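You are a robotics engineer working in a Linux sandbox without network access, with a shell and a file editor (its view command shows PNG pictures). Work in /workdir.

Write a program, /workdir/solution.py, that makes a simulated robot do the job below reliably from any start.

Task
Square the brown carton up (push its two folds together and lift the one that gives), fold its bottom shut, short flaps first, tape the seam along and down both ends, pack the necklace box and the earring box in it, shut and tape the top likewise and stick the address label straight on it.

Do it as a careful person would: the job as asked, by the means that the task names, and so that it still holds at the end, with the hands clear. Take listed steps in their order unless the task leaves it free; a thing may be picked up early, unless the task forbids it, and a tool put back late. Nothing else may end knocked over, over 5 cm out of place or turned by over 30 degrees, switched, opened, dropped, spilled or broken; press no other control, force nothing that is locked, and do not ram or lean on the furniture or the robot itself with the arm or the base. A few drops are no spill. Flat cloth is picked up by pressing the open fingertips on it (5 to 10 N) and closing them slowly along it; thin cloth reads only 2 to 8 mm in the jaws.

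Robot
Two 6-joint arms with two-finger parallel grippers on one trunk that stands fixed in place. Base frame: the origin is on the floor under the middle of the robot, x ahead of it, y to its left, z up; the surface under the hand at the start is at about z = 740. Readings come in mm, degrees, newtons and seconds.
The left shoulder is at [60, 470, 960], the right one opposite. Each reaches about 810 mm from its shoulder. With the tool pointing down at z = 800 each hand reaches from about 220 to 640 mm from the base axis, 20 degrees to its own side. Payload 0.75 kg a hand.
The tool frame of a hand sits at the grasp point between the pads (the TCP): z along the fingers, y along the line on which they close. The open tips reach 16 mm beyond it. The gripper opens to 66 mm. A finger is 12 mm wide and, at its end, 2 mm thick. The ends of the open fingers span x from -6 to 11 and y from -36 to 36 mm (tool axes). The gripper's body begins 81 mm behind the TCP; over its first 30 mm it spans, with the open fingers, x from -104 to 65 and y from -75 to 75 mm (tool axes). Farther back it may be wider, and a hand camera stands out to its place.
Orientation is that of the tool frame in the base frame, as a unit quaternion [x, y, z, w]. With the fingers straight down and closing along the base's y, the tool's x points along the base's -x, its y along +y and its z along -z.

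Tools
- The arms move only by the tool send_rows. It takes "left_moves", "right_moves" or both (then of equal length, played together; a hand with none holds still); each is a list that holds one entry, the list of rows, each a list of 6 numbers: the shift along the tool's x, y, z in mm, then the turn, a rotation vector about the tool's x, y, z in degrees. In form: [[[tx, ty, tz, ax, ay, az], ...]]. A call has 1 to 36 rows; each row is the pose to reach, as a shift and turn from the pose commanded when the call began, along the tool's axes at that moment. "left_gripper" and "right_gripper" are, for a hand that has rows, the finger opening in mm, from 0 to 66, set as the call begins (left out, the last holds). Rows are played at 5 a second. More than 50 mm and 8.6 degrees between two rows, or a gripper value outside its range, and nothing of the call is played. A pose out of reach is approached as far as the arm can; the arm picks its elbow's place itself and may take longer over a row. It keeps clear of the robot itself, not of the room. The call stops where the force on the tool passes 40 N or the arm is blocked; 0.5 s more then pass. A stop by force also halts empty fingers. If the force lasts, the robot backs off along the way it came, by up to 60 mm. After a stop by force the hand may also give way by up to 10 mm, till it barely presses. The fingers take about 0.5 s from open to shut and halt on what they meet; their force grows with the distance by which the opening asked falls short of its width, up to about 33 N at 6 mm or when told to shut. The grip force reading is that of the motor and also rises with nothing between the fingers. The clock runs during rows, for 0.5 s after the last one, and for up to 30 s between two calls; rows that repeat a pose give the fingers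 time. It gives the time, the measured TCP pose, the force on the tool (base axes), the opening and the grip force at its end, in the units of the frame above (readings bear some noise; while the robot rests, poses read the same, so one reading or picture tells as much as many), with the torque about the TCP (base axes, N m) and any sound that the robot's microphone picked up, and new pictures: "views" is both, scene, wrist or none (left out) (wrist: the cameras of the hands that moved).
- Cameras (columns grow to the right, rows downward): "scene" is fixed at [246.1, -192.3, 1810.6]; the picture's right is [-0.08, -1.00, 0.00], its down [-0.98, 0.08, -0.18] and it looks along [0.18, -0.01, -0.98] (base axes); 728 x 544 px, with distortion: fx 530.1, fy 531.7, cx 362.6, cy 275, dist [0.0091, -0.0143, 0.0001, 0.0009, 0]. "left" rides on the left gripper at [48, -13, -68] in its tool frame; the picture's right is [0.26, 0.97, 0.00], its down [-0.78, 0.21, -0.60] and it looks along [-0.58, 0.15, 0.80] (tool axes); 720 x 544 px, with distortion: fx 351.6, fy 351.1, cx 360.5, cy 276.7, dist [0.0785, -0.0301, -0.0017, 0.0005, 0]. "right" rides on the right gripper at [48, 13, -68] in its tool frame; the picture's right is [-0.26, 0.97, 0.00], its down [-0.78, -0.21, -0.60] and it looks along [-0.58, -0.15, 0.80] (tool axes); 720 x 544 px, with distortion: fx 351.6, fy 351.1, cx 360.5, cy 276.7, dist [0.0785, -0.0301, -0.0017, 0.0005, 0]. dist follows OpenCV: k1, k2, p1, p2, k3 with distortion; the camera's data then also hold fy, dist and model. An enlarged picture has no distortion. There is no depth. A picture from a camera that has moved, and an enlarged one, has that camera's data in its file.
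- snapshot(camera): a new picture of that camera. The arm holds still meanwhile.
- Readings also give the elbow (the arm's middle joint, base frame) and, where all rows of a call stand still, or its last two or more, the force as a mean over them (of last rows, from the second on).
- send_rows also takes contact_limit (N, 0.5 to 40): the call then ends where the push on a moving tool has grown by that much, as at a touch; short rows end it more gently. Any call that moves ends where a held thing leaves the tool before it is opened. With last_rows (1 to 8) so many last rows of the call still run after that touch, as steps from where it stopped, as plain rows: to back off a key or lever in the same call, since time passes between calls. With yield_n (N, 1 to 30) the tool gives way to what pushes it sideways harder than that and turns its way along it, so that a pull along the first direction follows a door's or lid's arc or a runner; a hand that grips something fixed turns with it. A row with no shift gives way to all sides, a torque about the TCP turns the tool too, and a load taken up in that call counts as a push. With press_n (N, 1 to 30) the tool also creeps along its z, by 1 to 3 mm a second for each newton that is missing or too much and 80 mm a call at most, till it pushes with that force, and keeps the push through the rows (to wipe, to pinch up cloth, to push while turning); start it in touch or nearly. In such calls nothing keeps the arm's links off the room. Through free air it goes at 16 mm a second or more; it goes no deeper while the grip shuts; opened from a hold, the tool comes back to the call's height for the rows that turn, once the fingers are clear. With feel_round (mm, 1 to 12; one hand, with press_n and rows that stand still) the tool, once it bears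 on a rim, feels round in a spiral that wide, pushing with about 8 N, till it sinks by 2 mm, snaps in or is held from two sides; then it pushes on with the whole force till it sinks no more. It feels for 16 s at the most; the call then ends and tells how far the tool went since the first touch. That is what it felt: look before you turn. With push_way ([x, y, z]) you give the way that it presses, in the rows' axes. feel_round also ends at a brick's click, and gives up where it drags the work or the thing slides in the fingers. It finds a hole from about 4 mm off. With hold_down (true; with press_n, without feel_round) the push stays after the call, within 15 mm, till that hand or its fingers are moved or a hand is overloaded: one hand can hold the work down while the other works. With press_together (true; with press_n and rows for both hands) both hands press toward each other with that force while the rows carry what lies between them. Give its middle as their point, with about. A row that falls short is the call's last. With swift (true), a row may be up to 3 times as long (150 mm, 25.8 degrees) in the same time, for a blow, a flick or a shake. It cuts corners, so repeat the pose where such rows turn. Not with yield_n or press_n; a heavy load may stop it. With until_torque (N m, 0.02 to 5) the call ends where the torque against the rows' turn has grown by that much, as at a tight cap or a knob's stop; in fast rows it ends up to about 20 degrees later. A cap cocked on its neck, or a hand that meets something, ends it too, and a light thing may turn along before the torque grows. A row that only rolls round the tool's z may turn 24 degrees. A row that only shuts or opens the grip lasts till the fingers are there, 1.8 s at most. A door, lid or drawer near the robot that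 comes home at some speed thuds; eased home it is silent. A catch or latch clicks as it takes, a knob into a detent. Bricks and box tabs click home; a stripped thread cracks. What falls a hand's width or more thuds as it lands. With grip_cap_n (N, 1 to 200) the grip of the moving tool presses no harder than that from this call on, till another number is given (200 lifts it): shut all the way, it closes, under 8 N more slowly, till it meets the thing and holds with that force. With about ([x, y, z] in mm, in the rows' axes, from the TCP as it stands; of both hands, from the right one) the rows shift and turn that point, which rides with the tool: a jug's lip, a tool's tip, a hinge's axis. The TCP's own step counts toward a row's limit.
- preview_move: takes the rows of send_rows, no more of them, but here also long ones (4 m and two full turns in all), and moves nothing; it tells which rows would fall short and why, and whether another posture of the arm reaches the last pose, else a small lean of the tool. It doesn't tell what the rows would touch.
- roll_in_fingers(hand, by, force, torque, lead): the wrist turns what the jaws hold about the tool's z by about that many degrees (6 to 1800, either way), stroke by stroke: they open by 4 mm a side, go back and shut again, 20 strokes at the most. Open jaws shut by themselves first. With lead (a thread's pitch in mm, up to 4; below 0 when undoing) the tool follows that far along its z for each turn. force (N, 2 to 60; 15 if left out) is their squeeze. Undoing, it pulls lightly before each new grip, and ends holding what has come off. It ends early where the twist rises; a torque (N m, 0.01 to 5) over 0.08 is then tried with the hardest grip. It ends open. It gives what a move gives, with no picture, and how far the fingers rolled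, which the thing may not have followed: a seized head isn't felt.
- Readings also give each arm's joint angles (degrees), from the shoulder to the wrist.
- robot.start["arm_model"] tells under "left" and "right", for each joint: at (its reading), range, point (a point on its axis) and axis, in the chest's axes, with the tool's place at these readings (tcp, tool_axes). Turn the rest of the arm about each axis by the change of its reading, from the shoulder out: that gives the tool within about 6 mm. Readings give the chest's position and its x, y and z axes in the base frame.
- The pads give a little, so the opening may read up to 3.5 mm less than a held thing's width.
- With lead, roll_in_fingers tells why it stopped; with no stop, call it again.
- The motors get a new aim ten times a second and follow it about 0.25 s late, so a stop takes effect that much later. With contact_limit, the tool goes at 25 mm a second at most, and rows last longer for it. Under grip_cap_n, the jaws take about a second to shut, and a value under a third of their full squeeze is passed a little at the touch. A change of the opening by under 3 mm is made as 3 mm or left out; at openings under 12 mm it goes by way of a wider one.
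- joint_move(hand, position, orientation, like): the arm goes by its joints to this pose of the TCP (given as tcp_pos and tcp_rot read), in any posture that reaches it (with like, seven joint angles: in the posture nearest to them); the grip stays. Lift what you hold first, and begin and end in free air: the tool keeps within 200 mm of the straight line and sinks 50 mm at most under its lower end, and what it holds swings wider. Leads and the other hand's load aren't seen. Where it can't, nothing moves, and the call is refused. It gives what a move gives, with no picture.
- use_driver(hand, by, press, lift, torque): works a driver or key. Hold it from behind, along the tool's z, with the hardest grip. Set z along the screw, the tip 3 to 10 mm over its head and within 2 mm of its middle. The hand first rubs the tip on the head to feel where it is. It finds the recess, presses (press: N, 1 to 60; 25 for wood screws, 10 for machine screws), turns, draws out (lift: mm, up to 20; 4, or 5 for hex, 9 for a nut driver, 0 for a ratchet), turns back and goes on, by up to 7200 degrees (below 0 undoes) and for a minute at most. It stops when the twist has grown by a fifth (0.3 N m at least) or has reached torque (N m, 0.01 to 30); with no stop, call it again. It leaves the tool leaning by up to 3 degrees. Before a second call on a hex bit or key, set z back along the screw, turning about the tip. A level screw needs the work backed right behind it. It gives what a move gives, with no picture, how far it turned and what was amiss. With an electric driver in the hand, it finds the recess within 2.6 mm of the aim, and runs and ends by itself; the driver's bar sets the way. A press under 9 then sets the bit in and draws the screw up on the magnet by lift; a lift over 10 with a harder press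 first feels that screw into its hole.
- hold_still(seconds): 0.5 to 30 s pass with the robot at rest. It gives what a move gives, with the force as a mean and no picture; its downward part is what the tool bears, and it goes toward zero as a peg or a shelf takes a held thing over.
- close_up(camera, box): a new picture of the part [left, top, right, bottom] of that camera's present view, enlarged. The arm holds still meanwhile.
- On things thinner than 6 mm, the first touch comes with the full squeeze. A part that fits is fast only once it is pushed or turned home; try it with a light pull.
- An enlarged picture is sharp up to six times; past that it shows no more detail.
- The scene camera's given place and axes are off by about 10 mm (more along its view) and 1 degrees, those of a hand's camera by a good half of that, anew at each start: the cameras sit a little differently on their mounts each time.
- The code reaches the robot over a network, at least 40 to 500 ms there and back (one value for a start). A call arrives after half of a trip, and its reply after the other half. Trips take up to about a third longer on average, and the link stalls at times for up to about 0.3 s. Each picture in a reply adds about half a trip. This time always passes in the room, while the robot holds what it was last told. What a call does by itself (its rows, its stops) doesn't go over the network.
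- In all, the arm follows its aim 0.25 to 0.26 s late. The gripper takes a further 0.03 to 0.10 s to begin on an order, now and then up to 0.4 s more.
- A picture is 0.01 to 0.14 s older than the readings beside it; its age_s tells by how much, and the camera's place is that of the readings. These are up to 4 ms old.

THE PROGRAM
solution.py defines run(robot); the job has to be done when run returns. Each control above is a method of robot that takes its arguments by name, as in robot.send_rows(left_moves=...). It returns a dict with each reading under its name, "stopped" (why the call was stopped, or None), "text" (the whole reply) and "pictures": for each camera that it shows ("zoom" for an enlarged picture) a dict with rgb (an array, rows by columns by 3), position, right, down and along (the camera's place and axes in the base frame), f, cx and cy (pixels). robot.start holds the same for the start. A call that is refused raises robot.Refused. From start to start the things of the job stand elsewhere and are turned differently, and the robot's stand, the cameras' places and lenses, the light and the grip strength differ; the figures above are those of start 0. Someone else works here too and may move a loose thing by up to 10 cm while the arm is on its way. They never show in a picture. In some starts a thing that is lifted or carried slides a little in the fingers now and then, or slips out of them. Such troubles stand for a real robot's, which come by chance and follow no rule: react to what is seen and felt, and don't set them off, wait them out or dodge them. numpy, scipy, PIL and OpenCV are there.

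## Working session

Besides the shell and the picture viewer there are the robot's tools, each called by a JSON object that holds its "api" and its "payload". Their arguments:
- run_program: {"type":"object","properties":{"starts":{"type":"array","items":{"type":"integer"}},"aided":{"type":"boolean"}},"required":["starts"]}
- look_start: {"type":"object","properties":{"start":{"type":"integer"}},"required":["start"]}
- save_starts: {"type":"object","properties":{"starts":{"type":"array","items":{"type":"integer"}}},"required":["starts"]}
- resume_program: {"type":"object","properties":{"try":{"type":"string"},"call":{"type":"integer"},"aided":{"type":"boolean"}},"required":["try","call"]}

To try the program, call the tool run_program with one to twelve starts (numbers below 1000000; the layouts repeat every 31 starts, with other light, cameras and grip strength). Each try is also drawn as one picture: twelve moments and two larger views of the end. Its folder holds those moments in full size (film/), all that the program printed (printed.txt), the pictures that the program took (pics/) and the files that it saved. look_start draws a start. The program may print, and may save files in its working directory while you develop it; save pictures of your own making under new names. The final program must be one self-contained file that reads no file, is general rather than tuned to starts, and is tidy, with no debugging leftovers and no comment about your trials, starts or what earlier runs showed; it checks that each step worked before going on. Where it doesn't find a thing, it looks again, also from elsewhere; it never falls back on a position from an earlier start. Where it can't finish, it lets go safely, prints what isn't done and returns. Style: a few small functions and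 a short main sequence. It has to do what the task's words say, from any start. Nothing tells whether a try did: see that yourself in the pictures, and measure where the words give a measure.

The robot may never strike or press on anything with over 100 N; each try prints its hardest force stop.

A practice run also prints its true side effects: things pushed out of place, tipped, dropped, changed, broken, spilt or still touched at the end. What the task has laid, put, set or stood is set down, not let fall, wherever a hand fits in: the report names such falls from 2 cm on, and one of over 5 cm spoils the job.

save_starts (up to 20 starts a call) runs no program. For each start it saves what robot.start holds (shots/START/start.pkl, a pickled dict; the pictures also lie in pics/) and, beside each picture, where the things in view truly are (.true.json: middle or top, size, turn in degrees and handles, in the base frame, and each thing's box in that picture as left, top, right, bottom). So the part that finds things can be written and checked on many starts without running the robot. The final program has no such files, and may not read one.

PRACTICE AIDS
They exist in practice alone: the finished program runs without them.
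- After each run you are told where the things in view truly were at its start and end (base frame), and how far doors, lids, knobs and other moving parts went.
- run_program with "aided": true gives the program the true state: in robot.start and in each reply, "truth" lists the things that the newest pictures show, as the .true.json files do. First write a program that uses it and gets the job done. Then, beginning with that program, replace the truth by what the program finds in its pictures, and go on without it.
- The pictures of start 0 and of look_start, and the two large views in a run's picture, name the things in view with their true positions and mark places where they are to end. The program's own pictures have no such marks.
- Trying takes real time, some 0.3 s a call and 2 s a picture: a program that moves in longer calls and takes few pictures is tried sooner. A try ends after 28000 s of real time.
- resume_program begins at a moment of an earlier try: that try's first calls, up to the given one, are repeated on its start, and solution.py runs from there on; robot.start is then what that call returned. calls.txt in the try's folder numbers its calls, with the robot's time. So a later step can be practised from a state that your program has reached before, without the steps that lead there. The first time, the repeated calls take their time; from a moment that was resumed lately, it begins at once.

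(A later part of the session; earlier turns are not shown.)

```bash
cd /workdir/dev; cat lib0.py vis0.py lib1.py
```

```text
import json, time, pickle
import numpy as np
import cv2
from scipy.spatial.transform import Rotation as Rot, Slerp

def unit(v):
    v = np.asarray(v, float); return v/np.linalg.norm(v)
def rot(axis, deg):
    return Rot.from_rotvec(unit(axis)*np.radians(deg)).as_matrix()
def tool(z, y):
    z = unit(z); y = unit(np.asarray(y, float)-z*np.dot(y, z))
    return np.column_stack([np.cross(y, z), y, z])
def ang(A, B):
    return np.degrees(Rot.from_matrix(A.T@B).magnitude())
def pose(r, h):
    return np.array(r[h+'_tcp_pos']), Rot.from_quat(r[h+'_tcp_rot']).as_matrix()
DOWN = tool([0,0,-1],[0,1,0])
np.set_printoptions(precision=1, suppress=True, linewidth=200)

SIDE = {'left': 1, 'right': -1}
UPPER, FORE, HAND = 305.9, 300.0, 199.8
LO = np.array([-175, -104, 2, -175, -105, -175.]); HI = np.array([175, 70, 178, 175, 126, 175.])
FLANGE = np.array([[0,0,1],[0,1,0],[-1,0,0.]])
def rx(a):
    c, s = np.cos(np.radians(a)), np.sin(np.radians(a)); return np.array([[1,0,0],[0,c,-s],[0,s,c]])
def ry(a):
    c, s = np.cos(np.radians(a)), np.sin(np.radians(a)); return np.array([[c,0,s],[0,1,0],[-s,0,c]])
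def rz(a):
    c, s = np.cos(np.radians(a)), np.sin(np.radians(a)); return np.array([[c,-s,0],[s,c,0],[0,0,1]])
def chain(h, q):
    s = SIDE[h]
    base = np.array([60, 470*s, 960.]); A = rz(-s*q[0])
    elbow = base + A@ry(q[1]-78.75)@[UPPER,0,0]
    F = A@ry(q[1]+q[2]-90); wrist = elbow + F[:,0]*FORE
    G = F@rx(-s*q[3]); H = G@ry(q[4]); R = H@rx(-s*q[5])@FLANGE
    p = wrist + R[:,2]*HAND
    axes = np.array([[0,0,-s], A[:,1], A[:,1], -s*F[:,0], G[:,1], -s*R[:,2]])
    pts = np.array([base, base, elbow, wrist, wrist, wrist])
    return p, R, axes, pts
def fk(h, q):
    return chain(h, q)[:2]
def jac(h, q):
    p, R, axes, pts = chain(h, q)
    return np.vstack([np.cross(axes, p-pts).T/1000, axes.T])
def ik_all(h, p, R):
    s = SIDE[h]
    w = np.asarray(p, float) - R[:,2]*HAND - [60, 470*s, 960]
    d = np.linalg.norm(w)
    if d > UPPER+FORE-0.5 or d < 20: return []
    az = np.degrees(np.arctan2(w[1], w[0])); el = np.degrees(np.arcsin(w[2]/d))
    e1 = el + np.degrees(np.arccos((UPPER**2+d*d-FORE**2)/(2*UPPER*d)))
    e2 = el - np.degrees(np.arccos((FORE**2+d*d-UPPER**2)/(2*FORE*d)))
    q2 = 78.75-e1; q3 = 90-q2-e2
    M = (rz(az)@ry(-e2)).T@R@FLANGE.T
    b = np.degrees(np.arccos(np.clip(M[0,0], -1, 1)))
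    a = np.degrees(np.arctan2(M[1,0], -M[2,0])); c = np.degrees(np.arctan2(M[0,1], M[0,2]))
    wrap = lambda v: (v+180) % 360-180
    return [np.array([-s*az, q2, q3, wrap(-s*(a+k)), m*b, wrap(-s*(c+k))]) for k, m in ((0, 1), (180, -1))]
def ik(h, p, R, near):
    sol = ik_all(h, p, R)
    return min(sol, key=lambda q: np.abs(q-near).sum()) if sol else None
def joints(r, h):
    return np.delete(np.array(r[h+'_joint angles'], float), 2)

class Log:
    def __init__(self, robot):
        self.robot = robot; self.start = robot.start; self.Refused = robot.Refused; self.calls = []
    def __getattr__(self, name):
        def f(**kw):
            r = getattr(self.robot, name)(**kw)
            self.calls.append((name, kw, {k: v for k, v in r.items() if k != 'pictures'}))
            extra={k: v for k, v in r.items() if not k.startswith(('stopped', 'left', 'right', 'chest')) and k not in ('stops so far', 'taken', 't', 'text', 'pictures', 'truth', 'stopped')}
            if extra: print('  EXTRA', r.get('t'), name, str(extra)[:300])
            return r
        return f
    def save(self, extra=None):
        pickle.dump((self.calls, extra), open('log.pkl', 'wb'))
def cam_of(pic):
    return np.array(pic['position'],float), np.column_stack([pic['right'],pic['down'],pic['along']])
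def intr(pic):
    K=np.array([[pic['f'],0,pic['cx']],[0,pic.get('fy',pic['f']),pic['cy']],[0,0,1.]])
    return K,np.array(pic.get('dist',np.zeros(5)),float)
def ortho(C):
    u,_,v=np.linalg.svd(C); return u@v
def proj(pic,P,cam=None):
    c,C=cam or pic.get('cam') or cam_of(pic); K,d=intr(pic)
    X=(np.asarray(P,float)-c)@C; x=X[...,0]/X[...,2]; y=X[...,1]/X[...,2]; r2=x*x+y*y
    g=1+d[0]*r2+d[1]*r2*r2+d[4]*r2**3
    xd=x*g+2*d[2]*x*y+d[3]*(r2+2*x*x); yd=y*g+d[2]*(r2+2*y*y)+2*d[3]*x*y
    out=np.stack([xd*K[0,0]+K[0,2],yd*K[1,1]+K[1,2]],-1)
    out[(X[...,2]<1)|(r2>2.5)]=-1e4
    return out
def rays(pic,uv,cam=None):
    c,C=cam or pic.get('cam') or cam_of(pic); K,d=intr(pic)
    n=cv2.undistortPoints(np.asarray(uv,float).reshape(-1,1,2),K,d).reshape(-1,2)
    return np.column_stack([n,np.ones(len(n))])@C.T
def onplane(pic,uv,z,cam=None):
    c,C=cam or pic.get('cam') or cam_of(pic); r=rays(pic,uv,cam); return c+r*((z-c[2])/r[:,2])[:,None]
import re
SAG = np.array([0, -.22, -.11, -.67, -.66, 0]); FRIC = np.array([.17, .49, .12, .14, .17, .15]); LOADF = np.array([0, .09, .09, 0, 0, 0])
def gravity(h, q):
    p, R, ax, pts = chain(h, q)
    ms = [(.8, (pts[1]+pts[2])/2, 1), (.3, pts[2]*.7+pts[3]*.3, 2), (.4, pts[2]*.2+pts[3]*.8, 3), (.15, pts[3]+R[:,2]*50, 4), (.55, p-R[:,2]*105-R[:,0]*10, 5)]
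    t = np.zeros(6)
    for m, x, l in ms:
        t[:l+1] += m*.00981*np.einsum('ij,ij->i', np.cross(x-pts[:l+1], [0,0,-1]), ax[:l+1])
    return t
GIVE = np.array([.18, .18, .2, .75, .75, 2.3])
def wrench(force, arm):
    return np.r_[force, np.cross(arm, force)/1000]
def lag(h, q, way, load):
    g = gravity(h, q); extra = jac(h, q).T@load
    return SAG*g - GIVE*extra + way*(FRIC+LOADF*np.abs(g+extra))
def quat(R): return Rot.from_matrix(R).as_quat().tolist()
def between(a, b, t):
    return a[0]+(b[0]-a[0])*t, a[1]@Rot.from_rotvec(Rot.from_matrix(a[1].T@b[1]).as_rotvec()*t).as_matrix()

class Arm:
    def __init__(self, h):
        self.h = h; self.off = np.zeros(6); self.mount = np.zeros(6); self.cmd = None
        self.bias = np.zeros(6); self.way = np.zeros(6); self.push = np.zeros(6); self.weight = (0, np.zeros(3))
    def read(self, r):
        h = self.h; p, R = pose(r, h); q = joints(r, h)
        fine = ik(h, p, R, q)
        if fine is not None and np.abs(fine-q).max() < 1: q = fine
        self.q = q+self.off; self.p, self.R = fk(h, self.q); self.force = np.array(r[h+'_wrist_force']); self.moment = np.array(r[h+'_moment']); self.opening = r[h+'_opening']
    def set_offsets(self, off, mount):
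        self.q = self.q+off-self.off; self.goal = self.goal+off-self.off; self.off, self.mount = off, mount
        self.p, self.R = fk(self.h, self.q); self.aim = fk(self.h, self.goal)
    def order(self, q, push=np.zeros(6)):
        step = q-self.goal
        self.way = np.clip(self.way+step/.15, -1, 1); self.goal = q
        self.aim = fk(self.h, q); self.push = push
        load = push+wrench(-Z*self.weight[0], self.aim[1]@self.weight[1])
        return fk(self.h, q-self.off+lag(self.h, q, self.way, load)+self.bias)

class Bot:
    def __init__(self, robot):
        self.robot = robot; self.arms = {h: Arm(h) for h in SIDE}; self.L = self.arms['left']; self.R = self.arms['right']
        self.scene_error = np.zeros(6); self.took(robot.start)
    def took(self, r):
        self.r = r
        if 'truth' in r: self.truth = {t['name'].replace('brown carton ', ''): t for t in r['truth']}
        if 'left_tcp_pos' in r:
            for a in self.arms.values(): a.read(r)
            self.t = r['t']
        return r
    def jump(self, h, p, R, near=None):
        a = self.arms[h]; q = ik(h, p, R, a.q if near is None else near)
        a.goal = a.q; a.bias[:] = 0; cmd = a.order(q)
        r = self.took(self.robot.joint_move(hand=h, position=cmd[0].tolist(), orientation=quat(cmd[1]), like=np.insert(q-a.off, 2, 0).tolist()))
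        a.cmd = cmd
        if r['stopped']: print('STOP jump', r['stopped'])
    def play(self, cmds, grip={}, **kw):
        rows = {h: [self.arms[h].cmd] for h in cmds}
        for step in zip(*cmds.values()):
            n = int(max(max(np.linalg.norm(c[0]-rows[h][-1][0])/48, ang(c[1], rows[h][-1][1])/8.2) for h, c in zip(cmds, step)))+1
            for h, c in zip(cmds, step): rows[h] += [between(rows[h][-1], c, (i+1)/n) for i in range(n)]
        cmds = {h: c[1:] for h, c in rows.items()}
        n = len(next(iter(cmds.values())))
        for i in range(0, n, 36):
            args = dict(kw)
            for h, c in cmds.items():
                p0, R0 = self.arms[h].cmd
                args[h+'_moves'] = [[np.append(R0.T@(p-p0), np.degrees(Rot.from_matrix(R0.T@R).as_rotvec())).tolist() for p, R in c[i:i+36]]]
                if h in grip: args[h+'_gripper'] = grip[h]
            r = self.took(self.robot.send_rows(**args))
            for h, c in cmds.items(): self.arms[h].cmd = c[i:i+36][-1]
            DEVLOG.append({h: {k: np.copy(v) for k, v in vars(a).items() if k in ('q', 'goal', 'way', 'push', 'force', 'moment', 'opening', 'bias')} for h, a in self.arms.items()})
            if r['stopped'] or 'short' in r['text']:
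                print('STOP', r['t'], str(r['stopped'])[:70], [l for l in r['text'].split('\n') if 'short' in l])
            if r['stopped']:
                for h in cmds: self.jump(h, self.arms[h].p, self.arms[h].R)
                return False
        return True
    def follow(self, paths, grip={}, speed=20, turn=5, **kw):
        """paths: hand -> list of true poses (equal lengths)"""
        dense = {h: [] for h in paths}; last = {h: (*self.arms[h].aim, self.arms[h].push) for h in paths}
        paths = {h: [(np.asarray(w[0], float), w[1], w[2] if len(w) > 2 else np.zeros(6)) for w in ws] for h, ws in paths.items()}
        for k in range(len(next(iter(paths.values())))):
            n = max(max(np.linalg.norm(np.asarray(w[k][0])-last[h][0])/speed, ang(w[k][1], last[h][1])/turn, np.linalg.norm(w[k][2]-last[h][2])/2) for h, w in paths.items())
            n = max(1, int(np.ceil(n)))
            for h, w in paths.items():
                nxt = w[k]
                dense[h] += [(*between(last[h], nxt, t), last[h][2]+(nxt[2]-last[h][2])*t) for t in np.arange(1, n+1)/n]; last[h] = nxt
        cmds = {}
        for h, w in dense.items():
            a = self.arms[h]; cmds[h] = []
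            for p, R, push in w:
                q = ik(h, p, R, a.goal)
                if q is None or (q < LO).any() or (q > HI).any(): raise RuntimeError(f'{h} cannot reach {p} {q}')
                cmds[h].append(a.order(q, push))
        return self.play(cmds, grip, **kw)
    def swing(self, goals, grip={}):
        n = 1
        for h, q in goals.items():
            poses = [fk(h, g) for g in np.linspace(self.arms[h].goal, q, 13)]
            n = max(n, *(12*max(np.linalg.norm(u[0]-v[0])/34, ang(u[1], v[1])/6.5) for u, v in zip(poses, poses[1:])))
        steps = np.linspace(0, 1, int(n)+2)[1:].tolist()+[1]
        starts = {h: self.arms[h].goal for h in goals}
        return self.play({h: [self.arms[h].order(starts[h]+(q-starts[h])*t) for t in steps] for h, q in goals.items()}, grip)
    def view(self, cam='scene', box=None):
        h = None if cam == 'scene' else cam
        v = dict(self.look(cam, box), hand=h, q=h and self.arms[h].q-self.arms[h].off)
        v['grey'] = cv2.cvtColor(v['rgb'], cv2.COLOR_RGB2GRAY)
        v['cam'] = true_cam(v, self.arms[h].off, self.arms[h].mount) if h else true_cam(v, None, self.scene_error)
        return v
    def go(self, h, *poses, grip=None, **kw):
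        return self.follow({h: list(poses)}, {} if grip is None else {h: grip}, **kw)
    def grip(self, h, w, **kw):
        return self.play({h: [self.arms[h].cmd]*2}, {h: w}, **kw)
    def settle(self, *hands, tol=1.2, tries=3):
        for _ in range(tries):
            cmds = {}
            for h in hands:
                a = self.arms[h]; e = a.goal-a.q
                if np.linalg.norm(a.aim[0]-a.p) < tol and np.abs(e).max() < .6: continue
                big = np.abs(e) > .06
                a.bias += np.where(big & (e*a.way > 0), e*.9, 0); a.way = np.where(big, np.sign(e), a.way)
                cmds[h] = [a.order(a.goal, a.push)]*2
            if not cmds: return
            self.play(cmds)
    def look(self, cam='scene', box=None):
        r = self.took(self.robot.snapshot(camera=cam) if box is None else self.robot.close_up(camera=cam, box=[int(v) for v in box]))
        return r['pictures'][cam if box is None else 'zoom']
    def say(self, tag=''):
        s = f'{self.t:.0f}s {tag}:'
        for a in self.arms.values():
            if a.cmd is not None: s += f' {a.h[0].upper()}{a.p.round().astype(int)} e{a.p-a.aim[0]} F{a.force.round().astype(int)}' + (f' o{a.opening}' if 0 < a.opening < 66 else '')
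        print(re.sub(' +', ' ', s))
    def state(self, tag=''):
        t = self.truth; c = t.get('brown carton')
        s = f'   [{tag}] ' + (f"front {c['centre']} yaw {c['yaw']} tilt {c['tilt']} " if c else '')
        s += ' '.join(f"{''.join(w[0] for w in k.split())}={v['now']:.0f}" for k, v in sorted(t.items()) if 'now' in v)
        print(s)
    def brief(self, tag=''):
        t = self.truth; c = t.get('brown carton')
        s = f'{self.t:.0f}s {tag}: ' + (f"{[round(v) for v in c['centre']]} y{c['yaw']:.0f} t{c['tilt']} " if c else '')
        s += ' '.join(f"{''.join(w[0] for w in k.split())}={v['now']:.0f}" for k, v in sorted(t.items()) if 'now' in v and abs(v['now']) > 1.5 and k not in ('back wall', 'right wall'))
        for a in self.arms.values(): s += f' {a.h[0].upper()}e{(a.p-a.aim[0]).round().astype(int)}'
        print(re.sub(' +', ' ', s))
def dev_save(b, name, **extra):
    st = {h: {k: v for k, v in vars(a).items()} for h, a in b.arms.items()}
    pickle.dump((st, {k: v for k, v in vars(b).items() if k not in ('robot', 'arms', 'L', 'R', 'r')}, extra), open(f'state_{name}.pkl', 'wb'))
    print('SAVED', name, 'after call', len(b.robot.calls), 't', b.t)
def dev_load(robot, path):
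    b = Bot(robot); st, rest, extra = pickle.load(open('/workdir/runs/'+path, 'rb'))
    for h, a in b.arms.items(): vars(a).update(st[h])
    vars(b).update(rest)
    return b
def lean(toward, deg, y):
    """tool whose fingers point down and, by deg, along the level direction toward"""
    return tool(unit(toward)*np.sin(np.radians(deg))-np.array([0,0,np.cos(np.radians(deg))]), y)
def tip(p, R):
    return np.asarray(p, float)-R@[2.5, 0, 16], R
X, Y, Z = np.eye(3)
DEVLOG = []
def dev_sync(robot, path):
    b = dev_load(robot, path); b.took(robot.start)
    if 'left_tcp_pos' not in robot.start: b.took(robot.hold_still(seconds=.5))
    for h, a in b.arms.items(): b.jump(h, a.p, a.R)
    return b
```

```bash
cd /workdir/dev; cat calib.py col.py
```

```text
from scipy.optimize import least_squares
def eye_pose(h, place, target, roll=0, dip=12):
    """Tool pose that puts the hand's camera at place, with target dip degrees above the picture's middle."""
    s = SIDE[h]
    mount = ortho(np.array([[.26*s, .97, 0], [-.78, .21*s, -.6], [-.58, .15*s, .8]]).T)
    along = unit(np.asarray(target, float)-place); down = unit(Z-along*along[2])
    R = np.column_stack([np.cross(down, along), down, along])@rz(roll)@rx(-dip)@mount.T
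    return place-R@[48, -13*s, -68], R
def true_cam(view, off, mount):
    h, q = view['hand'], view['q']; c, C = cam_of(view); C = ortho(C)
    if h is None:
        return c+mount[:3], Rot.from_rotvec(np.radians(mount[3:])).as_matrix()@C
    (p0, R0), (p1, R1) = fk(h, q), fk(h, q+off)
    return p1+R1@(R0.T@(c-p0)+mount[:3]), R1@rx(mount[3])@ry(mount[4])@R0.T@C
def board_frame(centre, yaw=0, tilt=30):
    return centre, rz(yaw)@ry(tilt)@np.array([[0, 0, 1], [-1, 0, 0], [0, -1, 0.]])
def warp(view, P, cam=None):
    uv = proj(view, P, cam).astype(np.float32)
    return cv2.remap(view['grey'], uv[..., 0], uv[..., 1], cv2.INTER_LINEAR)
def match_board(ref, view, board):
    """Pixels of the same spots of the leaflet in two views."""
    o, B = board; size = np.array([760, 520])
    place = lambda xy: o+(xy-size/2)@B[:, :2].T
    grid = np.dstack(np.meshgrid(np.arange(size[0]), np.arange(size[1]))).astype(float)
    a, b = warp(ref, place(grid)), warp(view, place(grid))
    sift = cv2.SIFT_create(contrastThreshold=.02)
    (ka, da), (kb, db) = sift.detectAndCompute(a, None), sift.detectAndCompute(b, None)
    if min(len(ka), len(kb)) < 20: return None
    m = [x for x, y in cv2.BFMatcher().knnMatch(da, db, 2) if x.distance < .8*y.distance]
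    if len(m) < 15: return None
    pa, pb = np.array([ka[x.queryIdx].pt for x in m]), np.array([kb[x.trainIdx].pt for x in m])
    H, good = cv2.findHomography(pa, pb, cv2.RANSAC, 2.)
    if H is None or good.sum() < 15: return None
    spots = cv2.goodFeaturesToTrack(a, 300, .02, 9).reshape(-1, 2).astype(int)
    a = cv2.GaussianBlur(a, (0, 0), 1)
    for _ in range(2):
        b = cv2.GaussianBlur(warp(view, place(cv2.perspectiveTransform(grid, H))), (0, 0), 1)
        pa, pb = [], []
        for x, y in spots[(spots >= 16).all(1) & (spots < size-16).all(1)]:
            s = cv2.matchTemplate(b[y-15:y+16, x-15:x+16], a[y-11:y+12, x-11:x+12], cv2.TM_CCOEFF_NORMED)
            j, i = np.unravel_index(s.argmax(), s.shape)
            if s[j, i] > .9 and 0 < min(i, j) and max(i, j) < 8:
                pa.append([x, y]); pb.append([x+i-4+peak(*s[j, i-1:i+2]), y+j-4+peak(*s[j-1:j+2, i])])
        if len(pa) < 20: return None
        pa, pb = np.array(pa, float), cv2.perspectiveTransform(np.array([pb], float), H)[0]
        H, good = cv2.findHomography(pa, pb, cv2.RANSAC, .7)
        if H is None or good.sum() < 20: return None
    good = good.ravel() > 0
    return proj(ref, place(pa[good])), proj(view, place(pb[good]))
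def peak(a, b, c):
    return .5*(a-c)/min(a-2*b+c, -1e-9)
SPREAD = np.array(([1, .6, .6, 2, 2, 3]+[8, 8, 8, .5, .5, .01])*2+[15, 15, 15, 1.2, 1.2, 1.2]+[150, 15, .05])
def fit_board(ref, pairs, centre):
    """Joint offsets and camera mounts of both arms, the scene camera's error, and the leaflet's plane."""
    def parts(x):
        return {'left': (x[:6], x[6:12]), 'right': (x[12:18], x[18:24]), None: (None, x[24:30])}
    def spots(x, uv):
        o, B = board_frame(centre+x[30]*X, x[31], 30+x[32]); cam = true_cam(ref, *parts(x)[ref['hand']])
        d = rays(ref, uv, cam)
        return cam[0]+d*((o-cam[0])@B[:, 2]/(d@B[:, 2]))[:, None]
    def misses(y):
        x = y*SPREAD
        return np.concatenate([(proj(v, spots(x, a), true_cam(v, *parts(x)[v['hand']]))-b).ravel() for v, a, b in pairs]+[y])
    y = least_squares(misses, np.zeros(len(SPREAD)), max_nfev=15).x
    fit = least_squares(misses, y, loss='soft_l1', f_scale=.5, max_nfev=15); x = fit.x*SPREAD
    P = spots(x, np.vstack([a for _, a, _ in pairs]))
    return parts(x), board_frame(np.median(P, 0), x[31], 30+x[32]), np.median(np.abs(fit.fun))
LOOKS = {'right': [((280, -480, 1160), -50), ((470, -480, 1160), 100), ((280, 50, 1040), 150), ((280, 50, 1160), 50), ((280, -80, 1040), -50)],
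         'left': [((470, 120, 1040), 0), ((380, 120, 1160), -100), ((280, -150, 1160), -100), ((470, -20, 940), 0), ((280, -20, 1160), 150)]}
PARK = {'left': np.array([45, -25, 110, 0, 90, 0.])*[0, 1, 1, 1, 1, 1]+[-10, 0, 0, 0, 0, 0], 'right': np.array([-25, -25, 110, 0, 90, 0.])}
def upright(h, p, R):
    sol = ik_all(h, p, R)
    return sol[0] if sol and (sol[0] > LO+2).all() and (sol[0] < HI-2).all() else None
def calibrate(b):
    centre = np.array([740, -200, 870.]); pairs = []
    def glance(h, place, roll, dip=12):
        q = upright(h, *eye_pose(h, np.array(place, float), centre, roll, dip))
        if q is None: return None
        b.swing({h: q})
        return b.view(h)
    def add(view):
        m = view and match_board(ref, view, board)
        if m: pairs.append((view, *m))
        print('view', view and view['hand'], m and len(m[0]))
    for h in SIDE: b.jump(h, *fk(h, b.arms[h].q))
    b.swing(PARK)
    ref = glance('right', (300, -250, 1040), 0, 20); board = board_frame(centre)
    for h in LOOKS:
        for place, roll in LOOKS[h]:
            add(glance(h, place, roll))
            if len(pairs) == 2:
                _, board, _ = fit_board(ref, pairs, centre); centre = board[0]
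        b.swing({h: PARK[h]})
    scene = b.view('scene')
    uv = proj(scene, [board[0]+board[1]@[i, j, 0] for i in (-220, 220) for j in (-160, 160)])
    add(b.view('scene', box_round(scene, uv)))
    parts, board, miss = fit_board(ref, pairs, centre)
    for h in SIDE: b.arms[h].set_offsets(*parts[h])
    b.scene_error = parts[None][1]; b.board = board
    print('calibrated', miss, parts, board)
    return ref, pairs
def box_round(pic, uv, pad=0):
    size = np.array(pic['rgb'].shape[1::-1])
    return np.r_[np.clip(uv.min(0)-pad, 0, size-40), np.clip(uv.max(0)+pad, 40, size)]
import itertools
class Box:
    def __init__(self, centre, R, size):
        self.c, self.R, self.half = np.asarray(centre, float), R, np.asarray(size, float)/2
    def moved(self, p, R):
        return Box(p+R@self.c, R@self.R, self.half*2)
    def skin(self, step=12):
        g = np.stack(np.meshgrid(*[np.linspace(-1, 1, int(2*a/step)+2) for a in self.half]), -1).reshape(-1, 3)
        return self.c+(g[np.abs(g).max(1) > .999]*self.half)@self.R.T
def span(lo, hi):
    return Box(np.add(lo, hi)/2, np.eye(3), np.abs(np.subtract(hi, lo)))
def rod(a, b, width):
    return Box((a+b)/2, tool(b-a, [.1, .2, 1]), (width, width, np.linalg.norm(b-a)))
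BODY = [span((-22, -75, -103), (22, 75, -81)), span((-104, -22, -111), (-22, 22, -96)), span((-125, -22, -145), (-22, 22, -111)),
        span((22, -24, -92), (65, 24, -66)), span((-32, -32, -200), (32, 32, -103))]
BODY_SKIN = np.vstack([box.skin(14) for box in BODY])
FINGER = np.vstack([np.linspace(np.add(a, np.subtract(b, a)*t), np.add(c, np.subtract(d, c)*t), 8) for t in (0, .5, 1)
                    for a, b, c, d in (((-1, 0, 16), (9, 0, 16), (-34, 4, -62), (31, 4, -62)), ((-1, 2, 16), (9, 2, 16), (-34, 33, -62), (31, 33, -62)))])
def hull(h, q, opening):
    """Balls that cover the hand and the arm. The fingertips may touch, so theirs have a radius below zero."""
    p, R, _, pts = chain(h, q)
    finger = FINGER+[0, opening/2, 0]; slack = -18*np.clip((finger[:, 2]+50)/66, 0, 1)
    arm = np.vstack([np.linspace(pts[3], pts[2], 9), np.linspace(pts[2], pts[1], 7)[1:5]])
    hand = p+np.vstack([finger, finger*[1, -1, 1], BODY_SKIN])@R.T
    return np.vstack([hand, arm]), np.r_[slack, slack, np.zeros(len(BODY_SKIN)), np.full(len(arm), 42)]
def arm_boxes(h, q, opening):
    p, R, _, pts = chain(h, q); w = opening/2
    fingers = [span((-34, -w-33, -81), (31, w+33, -25)), span((-17, -w-17, -25), (20, w+17, 16))]
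    return [box.moved(p, R) for box in BODY+fingers]+[rod(pts[3], pts[2], 76), rod(pts[2], pts[1], 80)]
def gaps(P, radii, boxes):
    R = np.hstack([b.R for b in boxes]); shift = np.concatenate([b.c@b.R for b in boxes]); half = np.concatenate([b.half for b in boxes])
    d = (np.abs(P@R-shift)-half).reshape(len(P), -1, 3); out = np.maximum(d, 0)
    depth = np.minimum(np.maximum(np.maximum(d[..., 0], d[..., 1]), d[..., 2]), 0)
    return (np.sqrt(np.einsum('ijk,ijk->ij', out, out))+depth-radii[:, None]).min(0)
def clearances(h, q, opening, boxes, load=None, touch=False):
    P, radii = hull(h, q, opening)
    if load is not None:
        p, R = fk(h, q); P = np.vstack([P, p+load@R.T]); radii = np.r_[radii, np.zeros(len(load))]
    return gaps(P, radii if touch else np.maximum(radii, 0), boxes)
def clearance(h, q, opening, boxes, load=None):
    return clearances(h, q, opening, boxes, load, True).min()
def joint_margin(q):
    return min((q-LO).min(), (HI-q).min(), q[2]-12)
def trace(h, poses, q):
    qs = []
    for last, pose_ in zip(poses[:1]+poses, poses):
        parts = 1+int(ang(last[1], pose_[1])/15)
        for k in range(parts):
            new = ik(h, *(pose_ if k == parts-1 else between(last, pose_, (k+1)/parts)), q)
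            if new is None or joint_margin(new) < 2 or new[4]*np.sign(q[4]) < 12 or np.abs(new-q).max() > 60: return None
            q = new
        qs.append(q)
    return qs
def rate(h, poses, opening, rooms, bar=-99, load=None, enough=30):
    """The best way of the arm through these poses: its score and its joint angles."""
    best = (bar, None)
    for first in ik_all(h, *poses[0]):
        qs = trace(h, poses, first)
        if qs is None: continue
        cost = max(max(0, 20-joint_margin(q))*.6+max(0, 25-abs(q[4]))*.5 for q in qs)+.03*np.abs(np.diff(qs, axis=0)).sum()+.02*abs(first[3])
        score = enough-cost
        for q, room in list(zip(qs, rooms))[::-1]:
            if score <= best[0]: break
            score = min(score, clearance(h, q, opening, room, load)-cost)
        if score > best[0]: best = (score, qs)
    return best
def choose(h, options, opening, rooms, load=None, bar=-25):
    """options: key -> poses. Gives the key, the poses and the joint angles of the one with most room."""
    best = (bar, None, None)
    for key, poses in options.items():
        score, qs = rate(h, poses, opening, rooms if isinstance(rooms[0], list) else [rooms]*len(poses), best[0], load)
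        if qs: best = (score, key, qs)
    if best[1] is None: raise RuntimeError(f'the {h} hand has no way')
    print('   choose', h, np.round(best[1], 1), 'score', round(best[0]), best[2][0].round(), best[2][-1].round())
    return best[1], options[best[1]], best[2]
SWEEP = np.array([10, 9, 7, 3.5, 3.5, 2.5])
def route(h, a, b, opening, boxes, load=None):
    """Joint angles to pass on a free way from a to b."""
    ends = [(q, clearances(h, q, opening, boxes, load)-3) for q in (a, b)]
    def free(u, v):
        for t in sorted(np.linspace(0, 1, int(np.abs(v-u)@SWEEP/30)+2)[1:], key=lambda t: abs(t-.6)):
            q = u+(v-u)*t; need = np.minimum(25, np.minimum(*(gap+np.abs(q-end)@SWEEP*.04 for end, gap in ends)))
            if (clearances(h, q, opening, boxes, load) < need).any(): return False
        return True
    def raised(q, dz):
        p, R = fk(h, q); up = ik(h, p+dz*Z, R, q)
        return up if up is not None and joint_margin(up) > 2 and np.abs(up-q).max() < 60 else np.clip(q-[0, dz/8, 0, 0, 0, 0], LO+2, HI-2)
    for via in [[]]+[[raised(q, dz) for q in qs] for dz in (60, 130, 220) for qs in ((a,), (b,), (a, b))]:
        if all(free(u, v) for u, v in zip([a]+via, via+[b])): return via+[b]
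    rng = np.random.default_rng(0); trees = [[a]], [[b]]
    nearest = lambda tree, q: min(tree, key=lambda way: np.abs(way[-1]-q)@SWEEP)
    for k in range(1500):
        aim = np.clip(a+(b-a)*rng.random()+rng.normal(size=6)*[25, 25, 25, 40, 35, 40]-[0, 15, 0, 0, 0, 0], LO+3, HI-3)
        way = nearest(trees[k % 2], aim); step = aim-way[-1]
        q = way[-1]+step*min(1, rng.choice([60, 200, 500])/(np.abs(step)@SWEEP))
        if not free(way[-1], q): continue
        trees[k % 2].append(way+[q]); rest = nearest(trees[1-k % 2], q)
        if free(q, rest[-1]):
            way = (way+[q]+rest[::-1])[::1-2*(k % 2)]; short = []
            while len(way) > 1:
                way = way[next(i for i in range(len(way)-1, 0, -1) if i == 1 or free(way[0], way[i])):]; short.append(way[0])
            return short
    raise RuntimeError(f'the {h} arm has no free way')
def other(h): return 'left' if h == 'right' else 'right'
def around(b, h, boxes):
    a = b.arms[other(h)]
    return boxes+arm_boxes(a.h, a.goal, a.opening)
def travel(b, h, q, boxes, grip=None, load=None):
    a = b.arms[h]
    for via in route(h, a.goal, q, a.opening if grip is None else grip, around(b, h, boxes), load):
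        b.swing({h: via}, {} if grip is None else {h: grip})
    if np.abs(a.q-q).max() > 12: print('POSTURE', a.q, q); b.jump(h, *fk(h, q), q)
def aimed(heading, dip, roll=0):
    """Tool that points along heading, dipped; without roll it closes level and its block is up."""
    return rz(heading)@ry(dip-90)@DOWN@rz(roll)
def finger_at(P, R, y=0):
    return np.asarray(P, float)-R@[4, y, 16], R

LONG, WIDE, TALL, FLAP, CARD = 210, 150, 101, 75, 3.5
class Carton:
    """Squared carton: x along the seam, z out of the end whose flaps are in work, the origin in its middle."""
    def __init__(self, centre, R):
        self.c, self.R = np.asarray(centre, float), R
    def at(self, x, y, z):
        return self.c+self.R@[x, y, z]
    def flap(self, side, end, angle):
        """Middle of the hinge, way to the free edge and outward normal. side: 0, 2 short flaps; 1, 3 long ones."""
        out = rz(90*side)@X; short = side % 2 == 0; s, c = np.sin(np.radians(angle)), np.cos(np.radians(angle))
        hinge = out*(LONG if short else WIDE)/2+Z*end*(TALL/2-CARD*short)
        return self.at(*hinge), self.R@(Z*end*c-out*s), self.R@(Z*end*s+out*c)
    def boxes(self, upper=(0, 0, 0, 0), lower=(0, 0, 0, 0)):
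        parts = []
        for side in range(4):
            out = rz(90*side)@X; deep, wide = (LONG, WIDE) if side % 2 == 0 else (WIDE, LONG)
            parts.append(Box(self.at(*out*(deep+CARD)/2), self.R@rz(90*side), (CARD, wide, TALL)))
            for end, angles in ((1, upper), (-1, lower)):
                if angles[side] is None: continue
                hinge, way, normal = self.flap(side, end, angles[side])
                parts.append(Box(hinge+way*FLAP/2+normal*CARD/2, np.column_stack([normal, np.cross(way, normal), way]), (CARD, wide, FLAP)))
        return parts
def dev_room(truth):
    room = [span((250, -700, 660), (1100, 1000, 740)), span((-400, -650, 633), (175, 650, 835))]
    for n in ('necklace box', 'earring box', 'label feeder', 'red tape gun'):
        if n in truth: t = truth[n]; room.append(Box(t['centre'], rz(t['yaw']), t['size']))
    if 'carton leaflet' in truth:
        t = truth['carton leaflet']; o, B = board_frame(np.array(t['centre']), t['yaw']+90); room.append(Box(o, B, (420, 301, 10)))
    return room
TRUTH7 = {'necklace box': dict(centre=[426, 289, 755], size=[50, 120, 30], yaw=180), 'earring box': dict(centre=[341, 282, 757], size=[50, 70, 34], yaw=-69),
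          'label feeder': dict(centre=[533, 206, 777], size=[120, 118, 75], yaw=-122), 'red tape gun': dict(centre=[424, -465, 769], size=[307, 125, 58], yaw=16),
          'carton leaflet': dict(centre=[731, -118, 873], yaw=-83)}
def over(yaw): return rz(yaw)@DOWN
```

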